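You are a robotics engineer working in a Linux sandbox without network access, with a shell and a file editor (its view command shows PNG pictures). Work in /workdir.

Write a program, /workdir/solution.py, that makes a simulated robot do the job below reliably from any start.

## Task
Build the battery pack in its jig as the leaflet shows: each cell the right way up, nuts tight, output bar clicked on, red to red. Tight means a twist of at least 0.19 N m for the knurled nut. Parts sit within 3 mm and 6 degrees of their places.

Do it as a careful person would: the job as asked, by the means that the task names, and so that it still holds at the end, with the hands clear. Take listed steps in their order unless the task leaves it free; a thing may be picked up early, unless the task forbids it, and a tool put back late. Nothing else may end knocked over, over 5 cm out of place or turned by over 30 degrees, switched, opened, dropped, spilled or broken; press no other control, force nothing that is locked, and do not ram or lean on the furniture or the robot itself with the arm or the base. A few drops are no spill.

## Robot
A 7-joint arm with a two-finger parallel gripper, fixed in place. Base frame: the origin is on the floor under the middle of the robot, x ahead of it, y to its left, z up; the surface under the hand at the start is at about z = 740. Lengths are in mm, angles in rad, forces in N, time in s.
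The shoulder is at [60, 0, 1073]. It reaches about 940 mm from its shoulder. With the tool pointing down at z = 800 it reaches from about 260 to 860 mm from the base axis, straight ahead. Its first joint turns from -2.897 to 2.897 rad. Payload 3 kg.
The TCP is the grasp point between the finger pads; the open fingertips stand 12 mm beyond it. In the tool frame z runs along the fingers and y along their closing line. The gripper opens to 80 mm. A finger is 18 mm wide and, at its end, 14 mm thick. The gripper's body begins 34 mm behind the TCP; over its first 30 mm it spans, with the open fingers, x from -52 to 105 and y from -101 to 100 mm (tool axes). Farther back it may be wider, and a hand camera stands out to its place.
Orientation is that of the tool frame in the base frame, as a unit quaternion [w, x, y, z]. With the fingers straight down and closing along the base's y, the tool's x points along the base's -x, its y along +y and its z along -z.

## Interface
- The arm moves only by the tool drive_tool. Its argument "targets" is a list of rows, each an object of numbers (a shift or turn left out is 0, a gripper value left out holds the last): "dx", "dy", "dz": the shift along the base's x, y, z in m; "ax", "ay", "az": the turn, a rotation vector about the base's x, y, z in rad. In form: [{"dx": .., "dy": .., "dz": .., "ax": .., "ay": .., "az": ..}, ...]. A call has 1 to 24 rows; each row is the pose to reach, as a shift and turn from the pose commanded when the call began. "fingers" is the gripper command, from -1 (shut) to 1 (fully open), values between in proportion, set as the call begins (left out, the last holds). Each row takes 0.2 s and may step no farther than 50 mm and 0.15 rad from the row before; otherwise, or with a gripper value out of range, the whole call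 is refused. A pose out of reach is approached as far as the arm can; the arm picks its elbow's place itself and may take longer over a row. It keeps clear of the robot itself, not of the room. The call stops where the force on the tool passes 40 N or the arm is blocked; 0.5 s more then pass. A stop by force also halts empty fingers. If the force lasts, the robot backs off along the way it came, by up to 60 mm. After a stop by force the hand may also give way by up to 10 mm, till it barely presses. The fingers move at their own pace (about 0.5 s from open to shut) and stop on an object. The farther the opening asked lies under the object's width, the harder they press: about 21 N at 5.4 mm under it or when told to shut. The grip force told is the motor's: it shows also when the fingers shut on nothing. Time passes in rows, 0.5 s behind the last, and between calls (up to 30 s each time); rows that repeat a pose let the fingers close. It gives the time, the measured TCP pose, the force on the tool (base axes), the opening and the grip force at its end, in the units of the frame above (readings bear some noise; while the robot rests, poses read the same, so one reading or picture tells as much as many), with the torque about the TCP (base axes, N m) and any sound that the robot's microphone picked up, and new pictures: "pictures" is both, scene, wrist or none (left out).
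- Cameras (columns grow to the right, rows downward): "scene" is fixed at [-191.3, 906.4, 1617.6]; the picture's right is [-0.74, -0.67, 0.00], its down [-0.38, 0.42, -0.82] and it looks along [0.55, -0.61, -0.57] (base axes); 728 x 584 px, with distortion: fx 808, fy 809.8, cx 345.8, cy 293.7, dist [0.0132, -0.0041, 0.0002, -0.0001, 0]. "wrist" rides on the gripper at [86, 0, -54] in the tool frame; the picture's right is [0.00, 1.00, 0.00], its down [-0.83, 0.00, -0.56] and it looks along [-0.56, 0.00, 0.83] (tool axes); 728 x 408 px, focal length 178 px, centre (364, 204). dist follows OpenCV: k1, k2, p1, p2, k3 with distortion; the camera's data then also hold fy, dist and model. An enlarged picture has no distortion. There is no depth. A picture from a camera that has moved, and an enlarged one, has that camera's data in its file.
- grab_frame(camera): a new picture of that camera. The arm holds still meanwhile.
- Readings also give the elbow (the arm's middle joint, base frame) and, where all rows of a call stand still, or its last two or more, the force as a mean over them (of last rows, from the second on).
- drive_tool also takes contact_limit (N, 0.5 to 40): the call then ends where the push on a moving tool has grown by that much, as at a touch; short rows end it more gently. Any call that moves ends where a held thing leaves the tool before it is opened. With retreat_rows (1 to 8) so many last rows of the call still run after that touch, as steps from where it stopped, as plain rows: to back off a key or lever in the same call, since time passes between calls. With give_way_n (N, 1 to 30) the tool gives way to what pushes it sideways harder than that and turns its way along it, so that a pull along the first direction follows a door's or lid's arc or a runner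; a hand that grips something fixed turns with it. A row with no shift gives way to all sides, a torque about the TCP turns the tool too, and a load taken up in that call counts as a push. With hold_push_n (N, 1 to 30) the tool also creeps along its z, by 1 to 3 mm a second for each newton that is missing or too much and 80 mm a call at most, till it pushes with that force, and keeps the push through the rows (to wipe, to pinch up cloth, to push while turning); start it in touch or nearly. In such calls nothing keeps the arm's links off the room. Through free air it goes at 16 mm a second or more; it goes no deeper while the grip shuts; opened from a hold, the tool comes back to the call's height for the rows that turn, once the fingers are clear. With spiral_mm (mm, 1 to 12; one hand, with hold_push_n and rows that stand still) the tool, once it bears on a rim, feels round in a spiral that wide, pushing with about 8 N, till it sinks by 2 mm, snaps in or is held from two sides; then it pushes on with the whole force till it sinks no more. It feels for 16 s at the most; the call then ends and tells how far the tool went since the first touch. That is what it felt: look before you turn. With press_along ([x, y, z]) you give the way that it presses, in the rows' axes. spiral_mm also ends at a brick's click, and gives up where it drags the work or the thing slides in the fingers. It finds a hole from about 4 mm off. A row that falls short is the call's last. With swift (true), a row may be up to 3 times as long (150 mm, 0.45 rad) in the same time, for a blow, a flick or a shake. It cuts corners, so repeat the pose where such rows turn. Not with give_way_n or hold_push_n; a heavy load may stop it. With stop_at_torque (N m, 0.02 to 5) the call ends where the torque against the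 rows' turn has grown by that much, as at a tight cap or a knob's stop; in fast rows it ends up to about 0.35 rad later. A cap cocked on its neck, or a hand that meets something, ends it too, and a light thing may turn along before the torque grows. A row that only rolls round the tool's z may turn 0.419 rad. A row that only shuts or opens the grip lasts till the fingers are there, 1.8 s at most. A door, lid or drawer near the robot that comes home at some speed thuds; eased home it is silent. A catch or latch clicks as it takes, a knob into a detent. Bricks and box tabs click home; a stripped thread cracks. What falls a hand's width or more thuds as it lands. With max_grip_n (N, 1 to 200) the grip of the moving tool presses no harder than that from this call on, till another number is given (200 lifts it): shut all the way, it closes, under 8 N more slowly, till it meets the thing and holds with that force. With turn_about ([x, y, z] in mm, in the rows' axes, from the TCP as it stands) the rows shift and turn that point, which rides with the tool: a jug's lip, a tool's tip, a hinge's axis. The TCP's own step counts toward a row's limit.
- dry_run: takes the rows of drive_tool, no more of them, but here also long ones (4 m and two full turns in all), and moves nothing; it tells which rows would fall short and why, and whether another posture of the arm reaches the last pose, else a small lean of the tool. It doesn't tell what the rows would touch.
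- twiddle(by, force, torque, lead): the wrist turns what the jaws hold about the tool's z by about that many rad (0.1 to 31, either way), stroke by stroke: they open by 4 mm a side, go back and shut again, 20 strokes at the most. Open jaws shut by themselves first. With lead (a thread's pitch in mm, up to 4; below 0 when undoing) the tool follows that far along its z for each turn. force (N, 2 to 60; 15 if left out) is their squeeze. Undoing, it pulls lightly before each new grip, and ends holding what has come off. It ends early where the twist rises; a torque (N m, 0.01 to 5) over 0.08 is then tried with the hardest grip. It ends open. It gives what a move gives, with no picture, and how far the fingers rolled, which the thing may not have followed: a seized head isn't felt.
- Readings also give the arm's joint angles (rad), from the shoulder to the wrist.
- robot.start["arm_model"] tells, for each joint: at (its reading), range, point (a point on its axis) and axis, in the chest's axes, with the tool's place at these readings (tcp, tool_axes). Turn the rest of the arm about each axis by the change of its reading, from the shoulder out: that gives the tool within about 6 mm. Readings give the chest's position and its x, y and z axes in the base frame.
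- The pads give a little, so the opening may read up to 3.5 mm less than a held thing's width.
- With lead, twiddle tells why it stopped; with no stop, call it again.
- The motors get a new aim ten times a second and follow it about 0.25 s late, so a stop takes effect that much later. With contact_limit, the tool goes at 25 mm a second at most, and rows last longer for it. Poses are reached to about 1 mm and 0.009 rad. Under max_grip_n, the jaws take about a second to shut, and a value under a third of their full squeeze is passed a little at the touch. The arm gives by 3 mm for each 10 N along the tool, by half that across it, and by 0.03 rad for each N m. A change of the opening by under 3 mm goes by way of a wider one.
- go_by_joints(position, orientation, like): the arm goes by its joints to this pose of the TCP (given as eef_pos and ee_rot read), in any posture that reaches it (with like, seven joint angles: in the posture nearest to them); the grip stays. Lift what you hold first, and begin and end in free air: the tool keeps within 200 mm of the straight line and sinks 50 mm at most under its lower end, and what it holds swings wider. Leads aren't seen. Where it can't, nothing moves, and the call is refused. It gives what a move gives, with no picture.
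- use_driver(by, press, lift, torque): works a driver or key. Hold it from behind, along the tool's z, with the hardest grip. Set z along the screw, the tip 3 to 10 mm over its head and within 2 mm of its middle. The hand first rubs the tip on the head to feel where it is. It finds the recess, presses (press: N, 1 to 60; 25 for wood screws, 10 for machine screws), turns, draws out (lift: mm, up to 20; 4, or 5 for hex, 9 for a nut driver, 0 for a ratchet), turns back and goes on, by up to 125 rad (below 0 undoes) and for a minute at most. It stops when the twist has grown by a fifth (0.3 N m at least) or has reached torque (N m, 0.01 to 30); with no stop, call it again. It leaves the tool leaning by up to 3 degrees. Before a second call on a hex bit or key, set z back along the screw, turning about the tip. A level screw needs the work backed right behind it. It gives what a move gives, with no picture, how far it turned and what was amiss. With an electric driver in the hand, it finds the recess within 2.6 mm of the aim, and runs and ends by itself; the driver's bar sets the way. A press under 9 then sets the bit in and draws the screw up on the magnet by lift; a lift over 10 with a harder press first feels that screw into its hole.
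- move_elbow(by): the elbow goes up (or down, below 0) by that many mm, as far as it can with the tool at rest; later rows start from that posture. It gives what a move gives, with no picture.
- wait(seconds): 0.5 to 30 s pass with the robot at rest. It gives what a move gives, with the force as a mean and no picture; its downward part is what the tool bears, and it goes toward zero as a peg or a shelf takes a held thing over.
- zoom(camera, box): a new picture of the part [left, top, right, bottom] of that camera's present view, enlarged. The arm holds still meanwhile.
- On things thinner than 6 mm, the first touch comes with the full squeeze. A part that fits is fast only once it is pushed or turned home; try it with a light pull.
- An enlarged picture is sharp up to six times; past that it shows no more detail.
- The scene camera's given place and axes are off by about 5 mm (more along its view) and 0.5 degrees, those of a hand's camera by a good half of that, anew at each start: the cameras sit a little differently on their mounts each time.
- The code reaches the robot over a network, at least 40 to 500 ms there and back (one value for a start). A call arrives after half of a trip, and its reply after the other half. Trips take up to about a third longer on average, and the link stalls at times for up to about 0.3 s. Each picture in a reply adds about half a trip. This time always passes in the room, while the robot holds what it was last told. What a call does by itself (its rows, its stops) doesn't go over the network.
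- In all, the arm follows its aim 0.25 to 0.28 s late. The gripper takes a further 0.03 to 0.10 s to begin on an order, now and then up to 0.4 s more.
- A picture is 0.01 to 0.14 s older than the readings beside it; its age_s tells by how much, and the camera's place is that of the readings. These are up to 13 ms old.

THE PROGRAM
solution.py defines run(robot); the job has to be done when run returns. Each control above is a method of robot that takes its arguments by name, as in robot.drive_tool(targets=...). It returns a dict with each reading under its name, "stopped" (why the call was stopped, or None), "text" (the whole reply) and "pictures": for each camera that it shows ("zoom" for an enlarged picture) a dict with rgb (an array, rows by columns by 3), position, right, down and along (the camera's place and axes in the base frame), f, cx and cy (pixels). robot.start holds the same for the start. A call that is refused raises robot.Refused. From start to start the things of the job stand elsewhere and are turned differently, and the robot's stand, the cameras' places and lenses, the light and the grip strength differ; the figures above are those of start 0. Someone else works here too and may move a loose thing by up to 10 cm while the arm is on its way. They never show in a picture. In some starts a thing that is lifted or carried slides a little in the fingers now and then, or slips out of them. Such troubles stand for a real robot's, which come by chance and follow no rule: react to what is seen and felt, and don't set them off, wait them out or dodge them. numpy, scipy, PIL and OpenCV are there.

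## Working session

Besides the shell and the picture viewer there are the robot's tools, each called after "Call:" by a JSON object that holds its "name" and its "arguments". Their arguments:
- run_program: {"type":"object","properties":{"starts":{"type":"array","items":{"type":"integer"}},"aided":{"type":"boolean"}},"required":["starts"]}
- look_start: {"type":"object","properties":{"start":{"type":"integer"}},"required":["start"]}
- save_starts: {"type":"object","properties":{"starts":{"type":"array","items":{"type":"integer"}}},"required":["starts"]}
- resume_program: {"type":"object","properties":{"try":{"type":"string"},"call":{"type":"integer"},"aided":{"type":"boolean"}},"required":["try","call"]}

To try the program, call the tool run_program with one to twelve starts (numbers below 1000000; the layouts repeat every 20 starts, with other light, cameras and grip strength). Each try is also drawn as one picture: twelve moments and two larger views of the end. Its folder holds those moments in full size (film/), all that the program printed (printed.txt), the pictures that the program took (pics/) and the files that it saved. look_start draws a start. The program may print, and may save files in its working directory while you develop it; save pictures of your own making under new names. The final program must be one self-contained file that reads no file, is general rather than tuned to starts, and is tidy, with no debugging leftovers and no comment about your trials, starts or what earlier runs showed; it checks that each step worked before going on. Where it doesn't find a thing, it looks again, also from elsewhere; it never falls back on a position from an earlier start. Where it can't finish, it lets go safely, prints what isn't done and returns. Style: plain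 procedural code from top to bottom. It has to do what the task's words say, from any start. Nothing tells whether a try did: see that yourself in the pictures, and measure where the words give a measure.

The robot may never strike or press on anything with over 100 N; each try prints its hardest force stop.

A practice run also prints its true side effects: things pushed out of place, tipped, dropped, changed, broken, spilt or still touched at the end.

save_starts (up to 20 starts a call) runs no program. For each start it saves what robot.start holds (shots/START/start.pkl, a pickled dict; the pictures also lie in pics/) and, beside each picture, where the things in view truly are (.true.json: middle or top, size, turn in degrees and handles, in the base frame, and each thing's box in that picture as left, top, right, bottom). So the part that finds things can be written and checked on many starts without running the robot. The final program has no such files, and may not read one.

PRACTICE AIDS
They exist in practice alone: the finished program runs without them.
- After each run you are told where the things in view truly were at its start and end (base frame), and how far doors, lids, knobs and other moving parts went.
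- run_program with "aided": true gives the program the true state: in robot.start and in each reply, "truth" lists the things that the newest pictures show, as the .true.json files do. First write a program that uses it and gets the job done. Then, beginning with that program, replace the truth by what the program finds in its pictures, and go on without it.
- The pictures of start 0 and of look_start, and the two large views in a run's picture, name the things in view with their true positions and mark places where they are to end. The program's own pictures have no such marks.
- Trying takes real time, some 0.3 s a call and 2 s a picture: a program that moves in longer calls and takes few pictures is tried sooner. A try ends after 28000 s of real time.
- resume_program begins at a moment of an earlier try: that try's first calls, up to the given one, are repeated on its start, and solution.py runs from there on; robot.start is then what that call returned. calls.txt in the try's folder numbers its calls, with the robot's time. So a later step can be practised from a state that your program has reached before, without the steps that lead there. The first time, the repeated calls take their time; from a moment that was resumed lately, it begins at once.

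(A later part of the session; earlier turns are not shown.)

```bash
cd /workdir; cat dev/src/d_motion.py dev/src/e_look.py
```

```text
# ---------------------------------------------------------------- moving the arm

class Setback(Exception):
    """A step did not work out as planned."""


def note(rig, reply):
    w, x, y, z = reply["ee_rot"]
    rig.tool = frame(reply["eef_pos"], Rotation.from_quat([x, y, z, w]).as_rotvec())
    rig.gap = reply["finger_gap"]
    return reply


def attitude(pose):
    """Place, lean and heading of the hand, the heading unwound as the last joint has it."""
    lean, ahead = swing(-UP, pose[:3, 2]), bearing(pose[:3, 3])
    side = lean[:3, :3].T @ pose[:3, 0]
    heading = np.degrees(np.arctan2(-side[1], -side[0]))
    return np.r_[pose[:3, 3], turn_between(np.eye(4), lean), (heading - ahead + 135) % 360 - 135 + ahead]


def twist(pose):
    """The hand's heading from the arm's own, in degrees."""
    return attitude(pose)[6] - bearing(pose[:3, 3])


def wrist_of(pose):
    """Where the forearm ends when the hand has this pose."""
    along, flange = pose[:3, 2], mapped(pose, (0, 0, -207))
    return flange + 88 * unit(SHOULDER - flange - along * ((SHOULDER - flange) @ along))


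def reachable(pose):
    """Whether the arm gets there with its elbow up and its wrist joints off their ends."""
    along, wrist = pose[:3, 2], wrist_of(pose) - SHOULDER
    stretch, side = np.linalg.norm(wrist), unit(np.cross(UP, wrist))
    if not 255 < stretch < 712:
        return False
    dip = np.arccos((stretch ** 2 + 47600) / (786 * stretch)) + 0.21
    forearm = np.cos(dip) * unit(wrist) + np.sin(dip) * np.cross(side, unit(wrist))
    bend, aside = np.cross(forearm, along) @ side, abs(along @ side)
    return bend > 1.1 * aside - 0.15 and abs(twist(pose) - 45) < 151 - 50 * aside


def within_reach(pose):
    """The pose, drawn toward the robot or away from it as far as the arm needs."""
    inward = np.r_[unit(SHOULDER[:2] - pose[:2, 3]), 0] * np.sign(radius(pose[:3, 3]) - 500)
    shifted = (frame(inward * by) @ pose for by in range(0, 200, 5))
    return next(filter(reachable, shifted), pose)


def route(start, end, pace=45):
    """Poses that ease from start to end, at most pace apart."""
    origin, change = attitude(start), attitude(end) - attitude(start)
    if abs(change[6]) > 340:
        change[6] -= np.sign(change[6]) * 360
    turn = np.linalg.norm(change[3:6]) + np.radians(abs(change[6]))
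    count = int(np.ceil(1.5 * max(np.linalg.norm(change[:3]) / pace, turn / 0.14, 0.1)))
    shares = np.arange(1, count + 1) / count
    stages = origin + change * (shares ** 2 * (3 - 2 * shares))[:, None]
    return [frame(stage[:3], stage[3:6]) @ hand_pose((0, 0, 0), stage[6]) for stage in stages]


def rows_from(start, poses):
    steps = [np.r_[(pose[:3, 3] - start[:3, 3]) / 1000, turn_between(start, pose)] for pose in poses]
    return [dict(zip(("dx", "dy", "dz", "ax", "ay", "az"), step.tolist())) for step in steps]


def drive(rig, poses, **options):
    """Runs through the poses until something stops the arm; gives the last reply."""
    start = rig.tool
    for done in range(0, len(poses), 24):
        part = poses[done:done + 24]
        reply, start = note(rig, rig.robot.drive_tool(targets=rows_from(start, part), **options)), part[-1]
        if reply["stopped"]:
            break
    return reply


def check_hold(rig):
    if rig.held and abs(rig.gap - rig.held["width"]) > 3.5:
        kind, rig.held = rig.held["kind"], None
        raise Setback(f"the {kind} is not in the fingers")


def move(rig, *waypoints, pace=45):
    poses = [rig.tool]
    for waypoint in waypoints:
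        poses += route(poses[-1], waypoint, pace)
    reply = drive(rig, poses[1:] + poses[-1:])
    check_hold(rig)
    if reply["stopped"] or np.linalg.norm(rig.tool[:3, 3] - poses[-1][:3, 3]) > 12:
        raise Setback(f"the arm did not get there: {reply['stopped'] or 'out of reach'}")


def settle(rig, pose, tolerance):
    """Takes out what is left of the error after a move."""
    probes = load(rig) if rig.held else ring(25, 0, count=4)[:, :3]
    for _ in range(6):
        errors = mapped(rig.tool, probes) - mapped(pose, probes)
        if np.linalg.norm(errors * (1, 1, 0.35), axis=1).max() < tolerance:
            return
        move(rig, pose)


def feel(rig, pose, limit, pace=2.0):
    """Creeps to the pose, but no farther than to a touch of `limit` newtons."""
    count = int(np.linalg.norm(pose[:3, 3] - rig.tool[:3, 3]) / pace) + 1
    step = np.r_[pose[:3, 3] - rig.tool[:3, 3], turn_between(rig.tool, pose)]
    poses = nudged(rig.tool, rig.tool[:3, 3], np.outer(np.r_[1:count + 1, count] / count, step))
    reply = drive(rig, list(poses), contact_limit=limit)
    check_hold(rig)
    return reply


def set_fingers(rig, opening):
    drive(rig, [rig.tool] * 4, fingers=float(np.clip(opening / 40 - 1, -1, 1)))


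def load(rig):
    """The corners of the held thing in the hand's frame."""
    if not rig.held:
        return np.zeros((0, 3))
    return mapped(rig.held["grip"], SHAPES[rig.held["kind"]]["corners"])


def aloft(rig, pose, least=160):
    """The pose, raised until the hand and a thing held in it pass over all the work."""
    lowest = mapped(pose, np.vstack([hand_corners(80), load(rig)]))[:, 2].min()
    return raised(pose, max(0, rig.table + 125 - lowest, rig.table + least - pose[2, 3]))


def travel(rig, pose):
    """Goes up, across and down to the pose."""
    move(rig, within_reach(aloft(rig, rig.tool)), within_reach(aloft(rig, pose)), pose)


def unwind(rig, pose):
    """Goes to a pose in free air with the elbow upright."""
    x, y, z, w = Rotation.from_matrix(pose[:3, :3]).as_quat().tolist()
    posture = [float(np.radians(bearing(pose[:3, 3]))), 0.3, 0, 1.55, 0, 0.9, 0]
    move(rig, within_reach(aloft(rig, rig.tool)), within_reach(aloft(rig, rig.tool, 250)))
    try:
        note(rig, rig.robot.go_by_joints(position=pose[:3, 3].tolist(), orientation=[w, x, y, z], like=posture))
    except rig.robot.Refused:
        move(rig, pose)

# ---------------------------------------------------------------- looking

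def snap(rig, box):
    picture = rig.robot.zoom(camera="wrist", box=[int(side) for side in box])["pictures"]["zoom"]
    if rig.gain is None:
        rig.gain = np.float32(PALETTE["table"][0] / np.median(picture["rgb"].reshape(-1, 3), axis=0))
    view = make_view(picture, camera_pose(picture) @ rig.mount, rig.gain)
    view["hand"] = (rig.tool, [block(rectangle(*half[:2], *middle[:2]), middle[2] - half[2], middle[2] + half[2])
                               for middle, half in hand_boxes(rig.gap)[:7]])
    return view


def snap_at(rig, kind, pose, margin):
    """An enlarged picture that holds the thing and a margin round it."""
    lens = {"pose": rig.tool @ rig.lens, "f": rig.focal, "centre": np.array([364, 204])}
    corners = mapped(pose, SHAPES[kind]["corners"])
    spots = pixels(lens, corners)
    room = margin * rig.focal / np.linalg.norm(corners.mean(0) - lens["pose"][:3, 3])
    half = lens["centre"] * np.clip(((np.ptp(spots, axis=0) / 2 + room) / lens["centre"]).max(), 0.18, 1)
    middle = np.clip((spots.min(0) + spots.max(0)) / 2, half, 2 * lens["centre"] - half)
    return snap(rig, np.r_[middle - half, middle + half].round())


def besides(rig, thing):
    return [other for other in rig.things if other is not thing]


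def refit(rig, views, thing, pose, leeway, **options):
    """Fits a thing to the views from a first pose, leaving out what fingers and neighbours hide."""
    near = [(other["pose"], [solid for solid in SHAPES[other["kind"]]["solids"] if solid["opaque"]])
            for other in besides(rig, thing) if apart(other["pose"], pose) < 170]
    for view in views:
        view["neighbours"] = near
    return fit(views, thing["kind"], pose, leeway, **options)


def levelled(kind, pose, axis=UP):
    pivot = mapped(pose, SHAPES[kind]["anchor"])
    return frame(pivot) @ swing(pose[:3, 2], axis) @ frame(-pivot) @ pose


def end_for_end(kind):
    """The half turn that swaps the ends of the output bar, or top and foot of another thing."""
    return spin(180) if kind == "output bar" else frame((0, 0, SHAPES[kind]["height"])) @ spin(180, (1, 0, 0))


def ends_swapped(views, kind, pose):
    """Whether the red end of a cell or of the output bar is not the one that the pose says."""
    if kind not in RED_ENDS:
        return False
    ends = placed(np.array([pose, pose @ end_for_end(kind)]), RED_ENDS[kind][:, :3])
    heights = ends[..., 2].mean(1)
    here, there = np.where(heights < heights.max() - 45, 0.25, share_of(views, "red", ends))
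    return there > here


def variants(kind, pose):
    """Poses that are easily taken for this one in pictures from afar."""
    if SHAPES[kind]["span"] > 45:
        return [pose @ frame((x, 0, 0)) for x in (0, 27, -27)]
    level, pivot = levelled(kind, pose), mapped(pose, SHAPES[kind]["anchor"])
    tilts = [ring(0, 0, count=1), ring(0.35, 0, count=6), ring(0.7, 0, count=8)]
    tilts = np.vstack(tilts + [ring(np.pi / 2, 0, count=30)] * (kind == "nut"))[:, :3]
    bases = [level] + [pose] * int(pose[2, 2] < 0.4 and kind != "nut")
    turned = [other for base in bases for other in nudged(base, pivot, np.c_[0 * tilts, tilts])]
    return [pose] + [level @ end_for_end(kind)] * (kind == "nut") + turned


def best_fit(rig, views, thing, pose):
    """The best fit from a pose and its variants; one that is all but upright or flat is taken to be so."""
    kind, leeway = thing["kind"], [6, 6, 6, 0.3, 0.3, 0.3]
    best = refit(rig, views, thing, pose, leeway)
    for start in variants(kind, pose):
        if best[0] < 0.86:
            start = climb(views, kind, start, [4, 4, 4, 0.02, 0.02, 0.05])[1]
            best = max(best, refit(rig, views, thing, start, leeway), key=first)
    for axis in (UP, unit(best[1][:3, 2] * (1, 1, 0))):
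        if angle(best[1][:3, 2], axis) < 14:
            level = refit(rig, views, thing, levelled(kind, best[1], axis), [2, 2, 2, 0.002, 0.002, 0.1])
            best = level if level[0] > best[0] - 0.03 else best
    return best


def pin_down(rig, views, thing):
    """Finds a loose thing's full pose near where it is thought to be; tells whether it is there."""
    kind = thing["kind"]
    agreement, pose = best_fit(rig, views, thing, thing["pose"])
    if ends_swapped(views, kind, pose):
        agreement, pose = best_fit(rig, views, thing, pose @ end_for_end(kind))
    thing["pose"] = pose
    return agreement > 0.55 and likeness(views, kind, pose[None])[0] > 0.3 and plausible(rig, thing, 0.3)


def circle_jig(rig, jig):
    """Close pictures of the jig from all round."""
    views, ahead = [], bearing(jig["pose"][:3, 3])
    for heading, lean, distance in ((0, -25, 200), (-90, 0, 165), (0, 22, 185), (90, 0, 165), (180, -22, 180)):
        travel(rig, within_reach(hand_pose(jig["pose"][:3, 3], ahead + heading, lean) @ frame((0, 0, -distance))))
        views.append(snap_at(rig, "jig", jig["pose"], 5))
    return views


def calibrate(rig, jig, views):
    """Works out from views of the jig both its pose and how the camera sits on the hand."""
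    leeway = np.array([10, 10, 10, 0.002, 0.002, 0.1, 3, 3, 3, 0.006, 0.006, 0.006])
    drift = np.zeros(12)
    for rough in (True, False, False):
        pivot, equations = jig["pose"][:3, 3], []
        for view in views:
            pose = climb([view], "jig", jig["pose"], [4, 4, 2, 0, 0, 0.03])[1] if rough else jig["pose"]
            agreement, pose = refit(rig, [view], jig, pose, [4, 4, 4, 0.01, 0.01, 0.05])
            rows, offsets, found, *_ = edge_equations(view, "jig", pose, 0.5, pivot)
            shift = np.r_[mapped(pose @ inverse(jig["pose"]), pivot) - pivot, turn_between(jig["pose"], pose)]
            pull, axes = rows[:, :3], view["pose"][:3, :3]
            lever = rows[:, 3:] + np.cross(pivot - view["pose"][:3, 3], pull)
            if agreement > 0.6:
                equations.append(np.c_[rows, -pull @ axes, -lever @ axes, offsets + rows @ shift][found])
        if len(equations) < 5:
            raise Setback("the jig was not seen well enough")
        equations = np.vstack(equations)
        step = robust_step(equations[:, :12], equations[:, 12], 0.7, np.diag(leeway ** -2), drift)
        drift, correction = drift + step, frame(step[6:9], step[9:])
        jig["pose"], rig.mount = nudged(jig["pose"], pivot, step[None, :6])[0], rig.mount @ correction
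        for view in views:
            view["pose"] = view["pose"] @ correction
    rig.table = jig["pose"][2, 3]


def overview(rig, attempt):
    """Pictures of the whole table, taken from somewhat other places at each attempt."""
    aside, views = (0, 9, -9)[attempt % 3], []
    for distance, degrees in ((500, -24), (640, -25), (640, 8), (640, 40), (500, 38), (480, 7)):
        pose = hand_pose(polar(distance, degrees + aside, 1080), degrees + aside, -12)
        if views:
            move(rig, pose)
        else:
            unwind(rig, pose)
            set_fingers(rig, 80)
        views.append(snap(rig, (121, 0, 607, 272)))
    return views


def map_table(rig, views):
    """Notes the outline of the table top, where it is not bare, and where the wooden board lies."""
    grid = np.moveaxis(np.mgrid[100:1200:5, -800:900:5, 0:1], 0, -1) + (0, 0, rig.table)
    bare = cv2.medianBlur(np.uint8(share_of(views, "table", grid) > 0.5), 3)
    labels = cv2.connectedComponents(cv2.morphologyEx(bare, cv2.MORPH_OPEN, np.ones((9, 9))))[1]
    if not labels.any():
        raise Setback("the table is not to be seen")
    rig.area = ConvexHull(grid[labels == np.bincount(labels[labels > 0]).argmax()][:, 0, :2]).equations
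    rig.covered = grid[bare == 0][:, 0]
    wood = cv2.medianBlur(np.uint8(share_of(views, "wood", grid + 6 * UP) > 0.4), 5)
    rig.board = grid[wood > 0][:, 0] + 6 * UP


def find_leaflet(rig, views):
    """Finds the leaflet behind the jig by its white margin against the table."""
    patches = [("white", line((7, -205, 12), (7, 205, 12), 16)), ("table", line((-14, -205, 0), (-14, 205, 0), 16)),
               ("white", np.vstack([line((5, y, 9), (50, y, 88), 6) for y in (-200, 200)])),
               ("table", np.vstack([line((5, y, 0), (60, y, 0), 6) for y in (-228, 228)]))]
    x, y, heading = np.mgrid[100:450:12, -250:251:20, -0.5:0.51:0.06].reshape(3, -1)
    origin = rig.jig["pose"][:3, 3]
    poses = nudged(frame(origin), origin, np.c_[x, y, np.zeros((len(x), 3)), heading])
    scores = np.prod([share_of(views, colour, placed(poses, patch[:, :3])) for colour, patch in patches], axis=0)
    leaflet = {"kind": "leaflet", "fixed": False}
    fits = [refit(rig, views, leaflet, pose, [10, 15, 0.1, 1e-3, 1e-3, 0.05], search=16)
            for pose in poses[np.argsort(-scores)[:5]]]
    agreement, leaflet["pose"] = max(fits, key=first)
    if agreement > 0.45:
        rig.things.append(leaflet)


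def lying(kind, degrees, height, axis=None):
    """The thing tipped over by so many degrees, its lowest point at that height."""
    corners = SHAPES[kind]["corners"]
    length, width, _ = np.ptp(corners, axis=0)
    pose = spin(degrees, np.eye(3)[int(length < width + 1)] if axis is None else axis)
    return raised(pose, height - mapped(pose, corners)[:, 2].min())


def middle_of(thing):
    return mapped(thing["pose"], SHAPES[thing["kind"]]["middle"])


def cloud_of(things):
    clouds = [mapped(thing["pose"], SHAPES[thing["kind"]]["cloud"]) for thing in things]
    return np.vstack([np.zeros((0, 3)), *clouds])


def plausible(rig, thing, overlap=0.0):
    """Whether a thing can be there: not a picture on the leaflet, and not within another thing.

    It may sit partly in the rack or the pack, and with the share `overlap` in a loose thing.
    """
    middle = middle_of(thing)
    body = 0.7 * cloud_of([thing]) + 0.3 * middle
    for other in besides(rig, thing):
        back = inverse(other["pose"])
        x, y, _ = mapped(back, middle)
        if other["kind"] == "leaflet" and x > 0 and abs(y) < 225:
            return False
        points = np.insert(mapped(back, body), 3, 1, axis=1)
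        inside = [(points @ solid["planes"].T).max(1) < 0 for solid in SHAPES[other["kind"]]["solids"]]
        if np.any(inside, axis=0).mean() > (0.3 if other["fixed"] or other["kind"] == "rack" else overlap):
            return False
    return body[:, 2].min() > rig.table - 5


def candidates(rig, views, kind, rests, wobble):
    """Things of a kind that the views may show resting in the given ways, each with its merit."""
    hints = [hint for degrees, height in rests
             for hint in hunt(views, kind, lying(kind, degrees, rig.table + height), rig.area, 10)]
    spread, finds = SHAPES[kind]["span"] / 25 + 1.5, []
    for _, pose in sorted(hints, key=first, reverse=True):
        thing = {"kind": kind, "pose": pose, "fixed": False}
        if len(finds) < 6 + len(rests) and plausible(rig, thing):
            score, pose = climb(views, kind, pose, [spread, spread, 4, wobble, wobble, 0.1])
            leeway = [2 * spread, 2 * spread, 3, 0.01 + wobble, 0.01 + wobble, 0.05]
            agreement, thing["pose"] = refit(rig, views, thing, pose, leeway, search=2 * spread)
            doubt = angle(thing["pose"][:3, 2], UP) / 700 + sum(apart(pose, spot) < 25 for spot in rig.doubted) / 10
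            finds.append((min(agreement, score + 0.25) + score / 2 - doubt, thing))
    return finds


def survey(rig, views):
    """Finds all that is not yet in the jig: first as it usually stands, then as it may have fallen."""
    map_table(rig, views)
    find_leaflet(rig, views)
    finds = {kind: [] for kind, *_ in INVENTORY}
    for level, (kind, count, usual, tips) in product(range(3), INVENTORY):
        missing = count - sum(thing["kind"] == kind for thing in rig.things)
        rests = [(0, usual)], product(tips, (1, 14)), product(tips, range(28, 110, 15))
        finds[kind] += candidates(rig, views, kind, list(rests[level]), 0.12 * (level > 0)) if missing > 0 else []
        for merit, thing in sorted(finds[kind], key=first, reverse=True):
            if missing > 0 and merit > (1.05, 0.97, 0.78)[level] and plausible(rig, thing):
                rig.things.append(dict(thing))
                missing -= 1


def two_views(rig, thing):
    """Close pictures of a thing from its left and its right."""
    middle, views = middle_of(thing), []
    distance = np.clip(radius(middle) + 30, 400, 810)
    for side in sorted((-1, 1), key=lambda side: side * (bearing(middle) - bearing(rig.tool[:3, 3]))):
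        ahead = bearing(middle) + side * np.degrees(45 / distance)
        lean = np.clip((distance - 740) / 4.5, 0, 16)
        pose = hand_pose(polar(distance, ahead, rig.table + 250), ahead, lean)
        travel(rig, within_reach(pose @ spin(side * 25)))
        views.append(snap_at(rig, thing["kind"], thing["pose"], 60))
    return views


def inspect(rig, thing):
    """Makes sure of a thing's pose; gives the views that show it."""
    views = two_views(rig, thing)
    if not pin_down(rig, views, thing):
        rig.doubted.append(thing["pose"])
        raise Setback(f"the {thing['kind']} is not where it was seen")
    return views
```

```bash
cd /workdir; cat dev/src/f_plan.py dev/src/g_act.py
```

```text
# ---------------------------------------------------------------- choosing where the hand goes

ALL_ROUND, ACROSS, ALONG = range(0, 360, 15), (0, 180), (90, 270)
CELL_GRIPS = [(21, frame((0, 0, 58)), ALL_ROUND, (7.2, 10), 0), (21, frame((0, 0, 12)), ACROSS, (7.2, 10), 15),
              (70, frame((0, 0, 35), (np.pi / 2, 0, 0)), ACROSS, (6, 10), 30)]
BAR_GRIPS = [(11.8, frame((0, 0, 16)), ALL_ROUND, (6, 8), 0), (64, frame((0, 0, 3)), ACROSS, (3, 9.5), 8)]

# Ways to hold each part: the width, the spot between the pads, the headings, how far the TCP may
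# stay behind that spot, and how much the grip is disliked.
GRIPS = {
    "plus cell": CELL_GRIPS, "minus cell": CELL_GRIPS, "red bus bar": BAR_GRIPS, "black bus bar": BAR_GRIPS,
    "blue bus bar": BAR_GRIPS + [(64, frame((x, 0, 3)), ACROSS, (3,), 8) for x in (16, -16)],
    "upper holder": [(72, frame((x, 0, 9)), ACROSS, (9,), abs(x) / 20) for x in (0, 20, -20, 40, -40)]
    + [(34, frame((x, 0, 7)), ACROSS, (9,), abs(x) / 2 - 32) for x in (72, -72, 86, -86)]
    + [(56, frame((0, 0, 17)), ALONG, (8.8,), 3)],
    "lid": [(72, frame((x, 0, 2.5)), ACROSS, (7.5, 10.2), abs(x) / 20) for x in (0, 20, -20, 40, -40)]
    + [(34, frame((x, 0, 2.5)), ACROSS, (7.5, 10.2), abs(x) / 2 - 31) for x in (72, -72, 86, -86)],
    "nut": [(24.8, frame((0, 0, 9.5)), ALL_ROUND, (5.5, 8.5, 10.5), 0)],
    "output bar": [(26, frame((x, 0, 12)), ACROSS, (7,), abs(x) / 8) for x in (0, 25, -25)]
    + [(17, frame((0, 0, 31.5)), ALONG, (2, 4.5), 8)]}
LEANS = np.array([0, 10, -10, 20, -20, 30, -30, 37, -37, 45, -45])
AMPLE = 7


def clearance(pose, opening, cloud):
    """How near the hand comes to the points on its way straight down to the pose."""
    corners = mapped(pose, hand_corners(opening))
    cloud = cloud[((cloud > corners.min(0) - AMPLE) & (cloud < corners.max(0) + AMPLE)).all(1)]
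    local, up, room = mapped(inverse(pose), cloud), pose[2, :3], AMPLE
    for middle, half in hand_boxes(opening):
        for rise in (0, 7, 15, 25, 40, 60, 85):
            room = (abs(local - rise * up - middle) - half).max(1).min(initial=room)
    return room


def arm_is_clear(rig, hand, opening, cloud):
    """Whether the hand stays off the table, and the wrist well above it and the points."""
    wrist = wrist_of(hand)
    below = cloud[np.linalg.norm(cloud[:, :2] - wrist[:2], axis=1) < 110]
    return (mapped(hand, hand_corners(opening))[:, 2].min() > rig.table + 0.2
            and wrist[2] > below[:, 2].max(initial=rig.table) + 75)


def best_option(rig, options, close, around):
    """Of options (dislike, hand pose, opening, ...), the best that reaches and is clear, or None.

    The hand must miss the table and the points `close`, and keep as far as it can from those `around`.
    """
    best, top = None, -np.inf
    for option in sorted(options, key=first):
        dislike, hand, opening = option[:3]
        if AMPLE - dislike <= top:
            break
        if (reachable(hand) and arm_is_clear(rig, hand, opening, around) and reachable(aloft(rig, hand))
                and clearance(hand, opening, close) > 0.2):
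            room = clearance(hand, opening, around)
            if room > 1.2 and room - dislike > top:
                best, top = option, room - dislike
    return best


def awkwardness(hand):
    lean, roll = angle(hand[:3, 2], -UP), abs(90 - angle(hand[:3, 1], UP))
    return 0.04 * lean + 0.08 * roll + abs(twist(hand) - 45) / 200


def squared(thing):
    """The pose of a round thing, spun so that its y axis is level and, if it stands, across the arm."""
    pose = thing["pose"].copy()
    if SHAPES[thing["kind"]]["repeat"] == 0:
        axis = pose[:3, 2]
        toward = axis if abs(axis[2]) < 0.995 else pose[:3, 3] - SHOULDER
        ahead = unit(np.cross(np.cross(UP, toward), axis))
        pose[:3, :2] = np.c_[ahead, np.cross(axis, ahead)]
    return pose


def plan_grasp(rig, thing, goals=(), ignored=()):
    """Gives the hand's pose in the thing's frame, the opening to come with and the width to hold; or None."""
    thing["pose"], options = squared(thing), []
    for width, spot, headings, distances, dislike in GRIPS[thing["kind"]]:
        for heading, distance in product(headings, distances):
            over = thing["pose"] @ spot @ hand_pose((0, 0, 0), heading)
            plumb = np.degrees(np.arctan2(over[2, 0], -over[2, 2]))
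            for pitch in [0, *(plumb + LEANS)]:
                grasp = spot @ hand_pose((0, 0, 0), heading, pitch) @ frame((0, 0, -distance))
                hand = thing["pose"] @ grasp
                failures = sum(apart(hand, tried) < 9 and abs(hand[:3, 1] @ tried[:3, 1]) > 0.9 for tried in rig.failed)
                if angle(hand[:3, 2], -UP) < 52 and failures < 2:
                    regrip = len(goals) == 1 and not reachable(goals[0] @ grasp)
                    camera_in_way = thing["pose"][2, 2] < -0.5 and hand[2, 0] > 0
                    cost = (dislike + 0.25 * angle(grasp[:3, 2], -UP) + awkwardness(hand)
                            + 4 * failures + 5 * regrip + 2 * camera_in_way + (distance - distances[0]) / 2)
                    options += [(cost, hand, min(80, width + 12), width), (cost + 2, hand, min(80, width + 7), width)]
    others = [other for other in besides(rig, thing) if other["kind"] not in ignored or other["fixed"]]
    best = best_option(rig, options, np.vstack([cloud_of([thing]), rig.board]), cloud_of(others))
    return best and (inverse(thing["pose"]) @ best[1], best[2], best[3])


def plan_place(rig, goals, steepest):
    """Of the poses that the held thing may take, the lowest and most upright that suits the hand, or None."""
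    hands, opening = [goal @ inverse(rig.held["grip"]) for goal in goals], min(80, rig.held["width"] + 7)
    options = [((angle(goal[:3, 2], UP) / 13) ** 2 + 0.25 * goal[2, 3] + awkwardness(hand), hand, opening, goal)
               for hand, goal in zip(hands, goals) if angle(hand[:3, 2], -UP) < steepest]
    best = best_option(rig, options, rig.board, cloud_of(rig.things))
    return best[3] if best else None


def free_spots(rig):
    """Spots on the bare table, well clear of everything and within easy reach, the best first."""
    spots = np.array([polar(distance, degrees, rig.table)
                      for distance in range(400, 700, 25) for degrees in range(-45, 52, 3)])
    taken = cKDTree(np.vstack([cloud_of(rig.things), rig.covered])[:, :2])
    room = taken.query(spots[:, :2])[0] - SHAPES[rig.held["kind"]]["span"]
    return spots[np.argsort(np.linalg.norm(spots - rig.tool[:3, 3], axis=1) / 30 - np.minimum(room, 50))]


def easy_to_take(held, pose):
    """Whether the held thing, once put down so, can be taken in a better grip."""
    top = pose[:3, 2]
    if top[2] < 0.7:
        return reachable(hand_pose(pose[:3, 3] + 60 * top, np.degrees(np.arctan2(top[1], top[0])), -45))
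    if SHAPES[held["kind"]]["repeat"] == 360 and angle(held["grip"][:3, 2], -UP) < 25:
        return reachable(pose @ inverse(held["grip"]) @ spin(180))
    return True


def plan_put_down(rig):
    """A pose for the held thing just over the bare table, as upright as the grip allows."""
    kind, spots = rig.held["kind"], free_spots(rig)
    closing = unit(rig.held["grip"][1, :3] * (1, 1, 0))
    tips = (0, 90, -90) if "cell" in kind else range(-120, 121, 10)
    rests = [lying(kind, tip, height, closing) for tip in tips for height in (3, 20)]
    goals = [frame(spot) @ spin(heading) @ rest
             for spot, heading, rest in product(spots[:24:4], range(0, 360, 30), rests)]
    for choice in ([goal for goal in goals if easy_to_take(rig.held, goal)], goals):
        goal = plan_place(rig, choice, 62)
        if goal is not None:
            return goal
    goal = spin(bearing(spots[0]) - bearing(rig.tool[:3, 3])) @ rig.tool @ rig.held["grip"]
    goal[:2, 3] = spots[0, :2]
    return raised(goal, rig.table + 5 - mapped(goal, SHAPES[kind]["corners"])[:, 2].min())


def plan_nudge(rig, thing):
    """Gives a pose where the shut fingers are about to bear on the thing, and a shift into the open; or None."""
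    cloud, middle, around = cloud_of([thing]), middle_of(thing), cloud_of(besides(rig, thing))
    cloud = cloud[np.argsort(-cloud[:, 2])]
    tops, options = cloud[np.unique(np.round(cloud[:, :2] / 8), axis=0, return_index=True)[1]], []
    for point, (lean, heading) in product(tops, [(0, 0), (0, 90), (15, 0), (28, 180), (37, 180)]):
        hand = hand_pose(point, bearing(point), lean) @ spin(heading)
        tips = mapped(hand, hand_corners(0)[:16])
        hand[:3, 3] += point + 3 * UP - tips[tips[:, 2] < tips[:, 2].min() + 0.5].mean(0)
        options.append((np.linalg.norm(point - middle) / 8 + awkwardness(hand), hand, 0))
    best, taken = best_option(rig, options, cloud, around), cKDTree(np.vstack([around, rig.board]))
    shifts = ring(50, 0, count=12)[:, :3]
    costs = [abs(radius(middle + shift) - 550) / 8 + 50 * (not within(rig.area, (middle + 2 * shift)[None])[0])
             + sum(20 * np.mean(taken.query(cloud + share * shift)[0] < 12) for share in (0.3, 1)) for shift in shifts]
    return best and (best[1], shifts[np.argmin(costs)])

# ---------------------------------------------------------------- handling the parts

def look_in_hand(rig):
    """Measures how the held thing sits in the fingers now; tells whether it could."""
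    thing, axes = rig.held, rig.tool[:3, :3]
    pose = rig.tool @ thing["grip"]
    view = snap_at(rig, thing["kind"], pose, 10)
    leeway = np.array([1.5, 0.7, 0.8, 0.015, 0.03, 0.03])
    agreement, found = refit(rig, [view], thing, pose, leeway, axes=axes)
    for spread in (2, 5, 9):
        if agreement < 0.8:
            other = climb([view], thing["kind"], pose, spread * np.array([1, 0.05, 1, 0.002, 0.03, 0.015]), axes)
            for _ in range(2):
                other = refit(rig, [view], thing, other[1], leeway * (3, 1, 5, 1, 4, 3), axes=axes)
            if other[0] > agreement + 0.03:
                agreement, found = other
    if agreement > 0.45:
        thing["grip"] = inverse(rig.tool) @ found
    return agreement > 0.45


def pick(rig, thing, views, plan):
    """Takes a thing as planned, after a last look at it, and lifts it a little."""
    kind = thing["kind"]
    if not plan:
        raise Setback(f"the hand cannot get at the {kind}")
    grasp, opening, width = plan
    rig.failed.append(thing["pose"] @ grasp)
    hover = raised(thing["pose"] @ grasp, 40)
    travel(rig, hover)
    settle(rig, hover, 1.5)
    view, leeway = snap_at(rig, kind, thing["pose"], 15), [1, 1, 1, 0.02, 0.02, 0.02]
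    agreement, pose = refit(rig, [view], thing, thing["pose"], leeway)
    if agreement < 0.5 or apart(pose, thing["pose"]) > 3:
        raise Setback(f"the {kind} is no longer where it was")
    thing["pose"] = refit(rig, [*views, view], thing, thing["pose"], leeway)[1]
    target = thing["pose"] @ grasp
    set_fingers(rig, opening)
    settle(rig, raised(target, 40), 1.5)
    if feel(rig, raised(target, 2), 5, pace=5)["stopped"]:
        raise Setback(f"something is in the way at the {kind}")
    settle(rig, target, 0.8)
    set_fingers(rig, 0)
    miss = (inverse(rig.tool) @ target)[:3, 3] * (1, 0, 1)
    thing.update(grip=frame(miss) @ inverse(grasp), width=width)
    rig.held, rig.things = thing, besides(rig, thing)
    check_hold(rig)
    if feel(rig, raised(rig.tool, 25), 20, pace=5)["stopped"]:
        release(rig)
        raise Setback(f"the {kind} is stuck")
    rig.failed.pop()


def release(rig):
    """Opens the fingers where they are and draws them up."""
    thing, rig.held = rig.held, None
    thing["pose"] = rig.tool @ thing["grip"]
    rig.things.append(thing)
    set_fingers(rig, thing["width"] + 7)
    feel(rig, raised(rig.tool, 25), 10, pace=5)


def put_down(rig):
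    """Sets the held thing on the bare table, and upright if the grip allows."""
    move(rig, within_reach(aloft(rig, rig.tool)))
    look_in_hand(rig)
    goal = plan_put_down(rig)
    travel(rig, aloft(rig, goal @ inverse(rig.held["grip"])))
    look_in_hand(rig)
    target = goal @ inverse(rig.held["grip"])
    move(rig, raised(target, 25))
    feel(rig, raised(target, -9), 4, pace=3)
    release(rig)


def height_over(rig, goal):
    return (rig.tool @ rig.held["grip"])[2, 3] - goal[2, 3]


def clicked_home(rig, reply):
    """Whether the held part has snapped on: by the sound, or else by a light pull."""
    return "snap" in reply["text"] or bool(feel(rig, raised(rig.tool, 4), 4, pace=1)["stopped"])


def insert(rig, goal, depth, push, slack):
    """Lowers the held thing onto its seat, which begins `depth` above the goal, and lets it go."""
    kind = rig.held["kind"]
    for attempt in range(4):
        travel(rig, aloft(rig, goal @ inverse(rig.held["grip"])))
        if not look_in_hand(rig) or angle(rig.held["grip"][:3, 2], -UP) > 40:
            raise Setback(f"the {kind} does not sit well in the fingers")
        target, force = goal @ inverse(rig.held["grip"]), push + 2 * attempt
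        settle(rig, aloft(rig, target), 1.5)
        reply = feel(rig, raised(target, depth + 4), 5, pace=5)
        if not reply["stopped"]:
            settle(rig, raised(target, depth + 3), 0.5)
            reply = feel(rig, raised(target, -6), force)
        if slack < height_over(rig, goal) < depth + 2:
            reply = drive(rig, [rig.tool] * 4, hold_push_n=force + 2, spiral_mm=3, press_along=[0, 0, -1])
            check_hold(rig)
        if height_over(rig, goal) < slack and (kind != "output bar" or clicked_home(rig, reply)):
            release(rig)
            return
        feel(rig, raised(rig.tool, depth + 5), 15, pace=4)
    raise Setback(f"the {kind} does not go onto its seat")


def look_back(rig, thing):
    """Measures where a thing just let go of has come to rest; tells whether it was seen."""
    move(rig, aloft(rig, rig.tool))
    set_fingers(rig, 80)
    view = snap_at(rig, thing["kind"], thing["pose"], 25)
    agreement, pose = refit(rig, [view], thing, thing["pose"], [0.5, 0.5, 2, 0.02, 0.02, 0.02])
    if agreement > 0.55:
        thing["pose"] = pose
    return agreement > 0.55 and not ends_swapped([view], thing["kind"], pose)


def seated(thing, goals, slack):
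    corners = SHAPES[thing["kind"]]["corners"]
    errors = mapped(thing["pose"], corners) - placed(goals, corners)
    level = abs(errors[..., 2]).max(1) < slack + 0.5
    centred = np.linalg.norm(errors[..., :2], axis=2).max(1) < 3 + 1.5 * (len(goals) > 2)
    return (level & centred).any()


def loose(rig, *kinds):
    """The things of these kinds that are not yet in their places, those near the robot first."""
    things = [thing for thing in rig.things if thing["kind"] in kinds and not thing["fixed"]]
    return sorted(things, key=lambda thing: radius(middle_of(thing)))


def clear_way(rig, thing):
    """Moves aside a loose part that keeps the hand from getting at the thing; tells whether there was one."""
    plan = plan_grasp(rig, thing, ignored=GRIPS)
    if plan:
        hand, others = thing["pose"] @ plan[0], [other for other in loose(rig, *GRIPS) if other is not thing]
        other = min(others, key=lambda other: clearance(hand, plan[1], cloud_of([other])))
        pick(rig, other, inspect(rig, other), plan_grasp(rig, other))
        put_down(rig)
    return bool(plan)


def nudge(rig, thing):
    """Slides a thing that the fingers cannot get round a little way into the open."""
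    plan = plan_nudge(rig, thing)
    if plan:
        hand, shift = plan
        set_fingers(rig, 0)
        travel(rig, raised(hand, 25))
        if feel(rig, raised(hand, -10), 3, pace=3)["stopped"]:
            drive(rig, [raised(rig.tool, -2.5)] * 2)
            feel(rig, frame(shift) @ rig.tool, 15, pace=4)
        feel(rig, raised(rig.tool, 25), 15, pace=5)


def recover(rig, attempt, kind, seat):
    """Frees the hand and looks anew: at the seat, onto which a lost part may have fallen, and at the table."""
    if rig.held:
        put_down(rig)
    rig.things = [thing for thing in rig.things if thing["fixed"]]
    guess = {"kind": kind, "pose": seat, "fixed": False}
    if pin_down(rig, two_views(rig, guess), guess):
        rig.things.append(guess)
    survey(rig, overview(rig, attempt))


def install(rig, kind, seat, depth, push, slack):
    """Brings a part of that kind to its seat, given in the jig's frame; gives the part."""
    goals = rig.jig["pose"] @ [frame(seat) @ spin(turn) for turn in range(0, 360, SHAPES[kind]["repeat"] or 15)]
    rig.failed, rig.doubted, lost = [], [], False
    for attempt in range(16):
        try:
            if lost:
                recover(rig, attempt, kind, goals[0])
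            lost = False
            if not loose(rig, kind):
                raise Setback(f"no {kind} is to be seen")
            thing = min(loose(rig, kind), key=lambda thing: min(apart(thing["pose"], goals[0]), 90))
            views = inspect(rig, thing)
            if not seated(thing, goals, slack) or kind == "output bar":
                plan = plan_grasp(rig, thing, goals)
                if not plan and clear_way(rig, thing):
                    continue
                if not plan:
                    nudge(rig, thing)
                pick(rig, thing, views, plan)
                goal = plan_place(rig, goals, 33)
                if goal is None:
                    put_down(rig)
                    continue
                insert(rig, goal, depth, push, slack)
                if not look_back(rig, thing) or not seated(thing, goals, slack):
                    continue
            thing["fixed"] = True
            return thing
        except (Setback, rig.robot.Refused) as setback:
            print(f"Trying again: {setback}.")
            lost = True
    raise Setback(f"the {kind} could not be put in")


def measure_nut(rig, nut):
    """Finds how high the nut sits on its stud; gives the room between it and the lid."""
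    view = snap_at(rig, "nut", nut["pose"], 12)
    fits = [refit(rig, [view], nut, raised(nut["pose"], rise), [0.3, 0.3, 3, 0.01, 0.01, 0.01]) for rise in (0, -3, 3)]
    agreement, pose = max(fits, key=first)
    if agreement < 0.5:
        raise Setback("the nut is not seen on its stud")
    nut["pose"] = raised(nut["pose"], pose[2, 3] - nut["pose"][2, 3])
    return nut["pose"][2, 3] - rig.table - LID_TOP


def twiddle(rig, nut, turn, squeeze, torque):
    """Turns the nut between the open fingers down by at most `turn` rad; tells whether it came tight."""
    top = mapped(nut["pose"], [0, 0, 15])
    settle(rig, hand_pose(top, attitude(rig.tool)[6]), 0.6)
    reply = note(rig, rig.robot.twiddle(by=float(min(turn, 31)), force=squeeze, torque=float(torque), lead=1))
    nut["pose"] = raised(nut["pose"], rig.tool[2, 3] - top[2])
    reason = reply["stopped"] or ""
    figures = re.findall(r"([\d.]+) N m", reason)
    return "torque asked" in reason or bool(figures) and float(figures[-1]) >= TIGHT + 0.02


def screw(rig, nut, proofs):
    """Runs the nut down to just over the lid, and on until it has stood the twist `proofs` times.

    The twist asked for lies well over the least one, and is eased toward it if the fingers keep slipping.
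    """
    top = mapped(nut["pose"], [0, 0, 15])
    hand, stood = hand_pose(top, bearing(top) + 45), 0
    travel(rig, raised(hand, 25))
    set_fingers(rig, 37)
    settle(rig, raised(hand, 25), 1.0)
    if feel(rig, hand, 5, pace=4)["stopped"]:
        raise Setback("something is in the way at the nut")
    for attempt in range(14):
        room = measure_nut(rig, nut)
        down = room < (2 if stood else 1.2)
        if down and stood >= proofs:
            feel(rig, raised(rig.tool, 25), 10, pace=5)
            unwind(rig, raised(hand, 160))
            return
        turn, squeeze = (10, 60) if down else ((room - 0.5) * 2 * np.pi, 15)
        tight = twiddle(rig, nut, turn, squeeze, TIGHT + np.clip(0.19 - 0.02 * attempt, 0.04, 0.11))
        stood += tight and room < 2.5
    raise Setback("the nut does not come tight")


def fasten(rig, stud, proofs):
    """Puts a nut on the stud unless one is on it, and screws it down."""
    seat = (stud, 0, LID_TOP + 3)
    for attempt in range(3):
        nut = rig.nuts.get(stud) or install(rig, "nut", seat, depth=11, push=8, slack=5.5)
        nut["pose"] = rig.jig["pose"] @ frame((stud, 0, nut["pose"][2, 3] - rig.table))
        try:
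            screw(rig, nut, proofs)
            rig.nuts[stud] = nut
            return
        except Setback as setback:
            print(f"Trying again: {setback}.")
            nut["fixed"], rig.nuts[stud] = False, None
            recover(rig, attempt, "nut", nut["pose"])
    raise Setback("a nut could not be screwed on")
```

```bash
cd /workdir; cat dev/src/h_run.py dev/debug.py dev/t_pin3.py dev/rv.py dev/crop.py
```

```text
# ---------------------------------------------------------------- the job

def find_jig(rig):
    """Finds the jig, sets the camera right by it, and then finds all the rest."""
    for attempt in range(3):
        try:
            views = overview(rig, attempt)
            map_table(rig, views)
            hints = hunt(views, "jig", frame((0, 0, rig.table)), rig.area, 3)
            score, pose = max((climb(views, "jig", pose, [6, 6, 0, 0, 0, 0.1]) for _, pose in hints),
                              key=first, default=(0, None))
            if score < 0.55:
                raise Setback("the jig is not to be seen")
            rig.jig = {"kind": "jig", "pose": pose, "fixed": True}
            rig.things = [rig.jig]
            calibrate(rig, rig.jig, views + circle_jig(rig, rig.jig))
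            survey(rig, views)
            return
        except Setback as setback:
            print(f"Trying again: {setback}.")
    raise Setback("the jig was not found")


def build(rig, steps):
    """Does the leaflet's steps, taking each off the list once it is checked."""
    find_jig(rig)
    for kind, holes in (("plus cell", HOLES[0:2] + HOLES[4:6]), ("minus cell", HOLES[2:4] + HOLES[6:8])):
        for x, y in holes:
            install(rig, kind, (x, y, 10), depth=17, push=10, slack=2)
        steps.pop(0)
    install(rig, "upper holder", (0, 0, 66), depth=40, push=10, slack=2)
    steps.pop(0)
    for colour, x in zip(("black", "blue", "red"), PINS):
        install(rig, f"{colour} bus bar", (x, 0, 80), depth=5, push=6, slack=1.5)
    steps.pop(0)
    install(rig, "lid", (0, 0, LID_TOP - 5), depth=21, push=10, slack=2)
    steps.pop(0)
    for stud, proofs in zip(STUDS * 2, (0, 2, 2, 1)):
        fasten(rig, stud, proofs)
    steps.pop(0)
    install(rig, "output bar", (0, 0, 92), depth=16, push=14, slack=1.5)
    steps.pop(0)


def clear_hand(rig):
    """Puts down what is held and lifts the hand away from the work."""
    for _ in range(3):
        try:
            if rig.held:
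                put_down(rig)
            move(rig, within_reach(aloft(rig, rig.tool)), within_reach(aloft(rig, rig.tool, 260)))
            return
        except (Setback, rig.robot.Refused) as setback:
            print(f"The hand is not clear yet: {setback}.")


def run(robot):
    rig = SimpleNamespace(robot=robot, table=740.0, mount=np.eye(4), gain=None,
                          things=[], held=None, nuts={}, failed=[], doubted=[])
    note(rig, robot.start)
    picture = robot.start["pictures"]["wrist"]
    rig.lens, rig.focal = inverse(rig.tool) @ camera_pose(picture), picture["f"]
    steps = ["the plus-up cells", "the minus-up cells", "the upper holder", "the bus bars", "the lid",
             "the nuts", "the output bar"]
    try:
        build(rig, steps)
        print("The battery pack is built.")
    except Exception as trouble:
        print(f"Stopped: {trouble}. Not done: {', '.join(steps)}.")
    clear_hand(rig)

# ================================================================ debug wrapper
import time as _time, pickle as _pickle, traceback as _tb
np.set_printoptions(precision=2, suppress=True, linewidth=200)
_D = SimpleNamespace(fits=[], n=0, truth=[], t0=_time.time(), calls=0, log=open('log.txt', 'w'), clock=0, rig=None, spent={})
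def _log(*a):
    print(f'[{_D.calls} {_D.clock:.0f}s]', *a, file=_D.log, flush=True)
_SKIP = ('chest', 'elbow', 'clock', 'eef_pos', 'ee_rot', 'wrist_force', 'ft_torque', 'finger_gap', 'grasp_force', 'joint', 'mean force', 'truth')
class _Robot:
    def __init__(self, robot):
        self._r = robot; self.start = robot.start; self.Refused = robot.Refused
    def __getattr__(self, name):
        def call(**kw):
            t = _time.time(); r = getattr(self._r, name)(**kw); _D.spent[name] = _D.spent.get(name, 0) + _time.time() - t; _D.calls += 1; _D.clock = r.get('clock', _D.clock)
            if r.get('truth'): _D.truth = r['truth']
            extra = '|'.join(l for l in r['text'].split('\n') if l and not l.startswith(_SKIP))
            if name == 'zoom':
                _D.n += 1; r['pictures']['zoom']['n'] = _D.calls
            else:
                o = {k: v for k, v in kw.items() if k not in ('targets', 'like', 'position', 'orientation')}
                _log('    .', name[:5], len(kw.get('targets', [])), o, r.get('eef_pos'), 'F', r.get('wrist_force'), 'gap', r.get('finger_gap'), extra[:260])
            return r
        return call
_make_view = make_view
def make_view(picture, pose, gain):
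    v = _make_view(picture, pose, gain); v['n'] = picture['n']; v['gain'] = gain; return v
_NAME = {'pack lid': 'lid', 'knurled nut': 'nut', 'cell stand': 'rack', 'pack board': 'board', 'cell holder': 'jig', 'lithium cell': 'cell'}
def _err(kind, pose):
    c = mapped(pose, SHAPES[kind]['middle'])
    T = [t for t in _D.truth if kind.endswith(_NAME.get(t['name'], t['name']))]
    if not T: return ''
    t = min(T, key=lambda t: np.linalg.norm(c - t['centre']))
    return f"err {(c - t['centre']).round(1)} true tilt {t.get('tilt')} yaw {t.get('yaw')}"
def _show(kind, pose):
    return f"{pose[:3, 3].round(1)} tilt {angle(pose[:3, 2], UP):.1f} yaw {np.degrees(np.arctan2(pose[1, 0], pose[0, 0])):.1f} {_err(kind, pose)}"
_refit = refit
def refit(rig, views, thing, pose, leeway, **o):
    import sys
    who = sys._getframe(1).f_code.co_name.replace('best_fit', 'pin_down')
    a, p = _refit(rig, views, thing, pose, leeway, **o)
    _D.fits.append(dict(who=who, kind=thing['kind'], start=pose, pose=p, agree=a, leeway=leeway, o=o, tool=rig.tool, gap=rig.gap,
                        views=[{k: v[k] for k in ('n', 'pose', 'gain', 'f', 'centre', 'hand')} for v in views],
                        things=[(t['kind'], t['pose']) for t in rig.things if t is not thing]))
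    if who != 'candidates': _log('  fit', who, [v['n'] for v in views], thing['kind'], f'{a:.2f}', 'moved', (p - pose)[:3, 3].round(1), np.degrees(turn_between(pose, p)).round(1), _show(thing['kind'], p))
    return a, p
def _wrap(name, after=None):
    f = globals()[name]
    def g(rig, *a, **k):
        _log(name, *[x['kind'] if isinstance(x, dict) else x for x in a if isinstance(x, (dict, str, int, float, tuple))])
        t = _time.time()
        try: r = f(rig, *a, **k)
        except Setback as e:
            _log('!!', name, e); raise
        if after: _log(name, '->', after(rig, r, *a), f'({_time.time() - t:.1f}s)')
        return r
    globals()[name] = g
def _hand(h): return f'{h[:3, 3].round(1)} twist {twist(h):.0f} lean {angle(h[:3, 2], -UP):.0f}'
_wrap('calibrate', lambda rig, r, jig, v: f"mount {rig.mount[:3, 3]} {turn_between(np.eye(4), rig.mount) * 1000} jig {_show('jig', jig['pose'])}")
_wrap('survey', lambda rig, r, v: '; '.join(f"{t['kind']} {_show(t['kind'], t['pose'])}" for t in rig.things if not t['fixed']))
_wrap('plan_grasp', lambda rig, r, t, *g: r and f"at {r[0][:3, 3]} pitch {angle(r[0][:3, 2], -UP):.0f} open {r[1]} {_hand(t['pose'] @ r[0])}")
_wrap('plan_place', lambda rig, r, g, s: None if r is None else _hand(r @ inverse(rig.held['grip'])))
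_wrap('look_in_hand', lambda rig, r: (r, rig.held['grip'][:3, 3], round(angle(rig.held['grip'][:3, 2], -UP))))
_wrap('plan_put_down', lambda rig, r: _show(rig.held['kind'], r))
_wrap('look_back', lambda rig, r, t: r)
_wrap('twiddle', lambda rig, r, *a: r)
_wrap('pin_down', lambda rig, r, v, t: (r, _show(t['kind'], t['pose'])))
_wrap('measure_nut', lambda rig, r, n: f'{r:.2f}')
for _n in ('install', 'put_down', 'recover', 'insert', 'pick', 'screw', 'fasten', 'unwind', 'clear_hand', 'clear_way', 'nudge'): _wrap(_n)
_height_over = height_over
def height_over(rig, goal):
    h = _height_over(rig, goal); _log('  height', f'{h:.2f}', 'off', ((rig.tool @ rig.held['grip']) - goal)[:2, 3]); return h
_settle = settle
def settle(rig, pose, tol):
    c = _D.calls; _settle(rig, pose, tol); _log('  settled', _D.calls - c, (rig.tool - pose)[:3, 3].round(1), (1000 * turn_between(pose, rig.tool)).round())
_seated = seated
def seated(thing, goals, slack):
    r = _seated(thing, goals, slack); _log('  seated', r, (thing['pose'] - goals[0])[:3, 3].round(1)); return r
_build = build
def build(rig, steps):
    try: _build(rig, steps)
    except Setback: raise
    except Exception: print(_tb.format_exc()[-900:]); raise
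_run = run
def run(robot):
    try: _run(_Robot(robot))
    except Exception: print(_tb.format_exc()[-900:])
    finally:
        _pickle.dump(_D.fits, open('fits.pkl', 'wb'))
        print(f'calls {_D.calls} pictures {_D.n} clock {_D.clock:.0f} real {_time.time() - _D.t0:.0f} cpu {_time.process_time():.0f}', {k: round(v) for k, v in _D.spent.items()})
_wrap('plan_nudge', lambda rig, r, t: r and (_hand(r[0]), r[1]))
import sys,time; sys.path.insert(0,'/workdir/dev')
from rv import *
# args: run:call ... or run (all); re-runs pin_down on the recorded views
for spec in sys.argv[1:]:
    r,*ns=spec.split(':'); L=open(rundir(r)+'/log.txt').read(); seen=set(); out=[]; n=0; low=[]
    for F in fits(r):
        key=tuple(v['n'] for v in F['views'])
        if F['who']!='pin_down' or key in seen or ns and str(key[1]) not in ns: continue
        seen.add(key); W=views_of(r,F); th=dict(kind=F['kind'],pose=F['start'],fixed=False); rig=rig_of(F)
        m=re.search(r'fit pin_down \[%d, %d\].* err \[([^\]]*)\] true tilt (\S+)'%key,L); c=mapped(F['pose'],SHAPES[F['kind']]['middle'])-np.array(m[1].split(),float)
        ok=pin_down(rig,W,th); a=refit(rig,W,th,th['pose'],[1e-3]*6,search=.5)[0]; e=middle_of(th)-c; lk=likeness(W,th['kind'],th['pose'][None])[0]
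        tilt=angle(th['pose'][:3,2],UP); tt=float(m[2]); tt=180-tt if 'minus' in F['kind'] else tt; n+=1; low.append((round(float(lk),2),F['kind'][:4]))
        if ns or not ok or np.linalg.norm(e)>2.5 or abs(tilt-tt)>4: out.append(f"{key[1]} {F['kind'][:5]}{'' if ok else ' FAIL'} a{a*100:.0f} c{lk*100:.0f} e{np.hypot(*e[:2]):.1f}/{e[2]:.1f} t{tilt:.0f}/{tt:.0f}")
    print(r,n,'; '.join(out),'| low',sorted(low)[:2],flush=True)
import sys,pickle,json,glob; sys.path.insert(0,'/workdir/dev')
from tr import *
from ld import load as ldata
exec(src('h'))
def rundir(r): return glob.glob(f'/workdir/runs/{r}')[0] if '_' in r else glob.glob(f'/workdir/runs/{r}_*')[0]
def fits(r): return pickle.load(open(rundir(r)+'/fits.pkl','rb'))
def picture(r,n):
    z=[int(l.split()[0]) for l in open(rundir(r)+'/calls.txt') if l.strip().endswith('zoom')]
    f=sorted(glob.glob(f'{rundir(r)}/pics/*_zoom.png'),key=lambda f:int(f.split('/')[-1].split('_')[0]))
    if len(f)!=len(z): k=sorted({v['n'] for F in fits(r) for v in F['views']}); z=k if len(k)==len(f) else list(k)
    f=f[z.index(n)]; c=json.load(open(f[:-3]+'json')); c['rgb']=cv2.imread(f)[...,::-1].copy(); return c
def views_of(r,F):
    V=[]
    for v in F['views']:
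        c=picture(r,v['n']); w=make_view(c,v['pose'],v['gain']); w['rgb']=c['rgb']; w['n']=v['n']
        w['hand']=v.get('hand',(np.eye(4),[])); V.append(w)
    return V
def rig_of(F):
    return SimpleNamespace(things=[dict(kind=k,pose=p,fixed=False) for k,p in F['things'] if k in SHAPES],tool=F['tool'],gap=F['gap'],table=740.,failed=[],held=None)
def overlay(v,kind,pose,size=400,pad=14,bright=1.0):
    scale=float(np.clip(size/(np.ptp(pixels(v,mapped(pose,SHAPES[kind]['corners'])),axis=0).max()+2*pad),0.8,5))
    im=cv2.resize(np.clip(v['rgb'][...,::-1]*bright,0,255).astype(np.uint8),None,fx=scale,fy=scale,interpolation=cv2.INTER_CUBIC)
    P=edges_seen(kind,mapped(inverse(pose),v['pose'][:3,3]))[:,:3]
    U=(pixels(v,mapped(pose,P))+0.5)*scale-0.5
    for u in U: cv2.circle(im,tuple((u*16).astype(int)),22,(255,0,255),-1,cv2.LINE_AA,4)
    lo=np.maximum(U.min(0)-pad*scale,0).astype(int); hi=(U.max(0)+pad*scale).astype(int)
    im=im[lo[1]:hi[1],lo[0]:hi[0]]; k=size/max(im.shape[:2])
    return cv2.resize(im,None,fx=k,fy=k,interpolation=cv2.INTER_AREA)
def best(r,who,kind=None,n=None):
    G={}
    for F in fits(r):
        key=tuple(v['n'] for v in F['views'])
        if F['who']==who and (kind is None or kind in F['kind']) and (n is None or n in key):
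            key=(key,F['kind'],id(F) if who=='survey' else 0)
            if key not in G or F['agree']>G[key]['agree']: G[key]=F
    return list(G.values())
if __name__=='__main__':
    ims=[];lab=[]
    for spec in sys.argv[4:]:
        r,who,n=spec.split(':')
        for F in best(r,who,*((None,int(n)) if n.isdigit() else (n,))):
            for v in views_of(r,F):
                ims.append(overlay(v,F['kind'],F['pose'],float(sys.argv[3]))); lab.append(f"{v['n']} {F['agree']:.2f}")
    mont(ims,sys.argv[1],int(sys.argv[2]),1.0,labels=lab)
"""crop.py out.png size run:call:x,y,z ... : crops of the six survey views ending at that call round a point"""
from rv import *
def sviews(r,call):
    F=next(F for F in fits(r) if F['who'] in('candidates','find_leaflet') and F['views'][-1]['n']==call); return views_of(r,F),F
def crop(v,p,half,size):
    c=pixels(v,np.array(p,float)); s=half*v['f']/np.linalg.norm(v['pose'][:3,3]-p)
    if not framed(v,c): return None
    M=np.array([[size/2/s,0,size/2-c[0]*size/2/s],[0,size/2/s,size/2-c[1]*size/2/s]])
    return cv2.warpAffine(v['rgb'][...,::-1].astype(np.uint8),M,(size,size),flags=cv2.INTER_CUBIC)
if __name__=='__main__':
    ims=[];lab=[]
    for spec in sys.argv[3:]:
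        r,call,p=spec.split(':'); V,F=sviews(r,int(call)); p=np.array(p.split(','),float)
        C=[(v['n'],crop(v,p,75,int(sys.argv[2]))) for v in V]; C=[c for c in C if c[1] is not None][:6]
        C+=[(0,np.zeros_like(C[0][1]))]*(6-len(C)) if C else []
        ims+=[c[1] for c in C]; lab+=[f'{r[-2:]} {c[0]}' for c in C]
    mont(ims,sys.argv[1],6,1.0,labels=lab)
```

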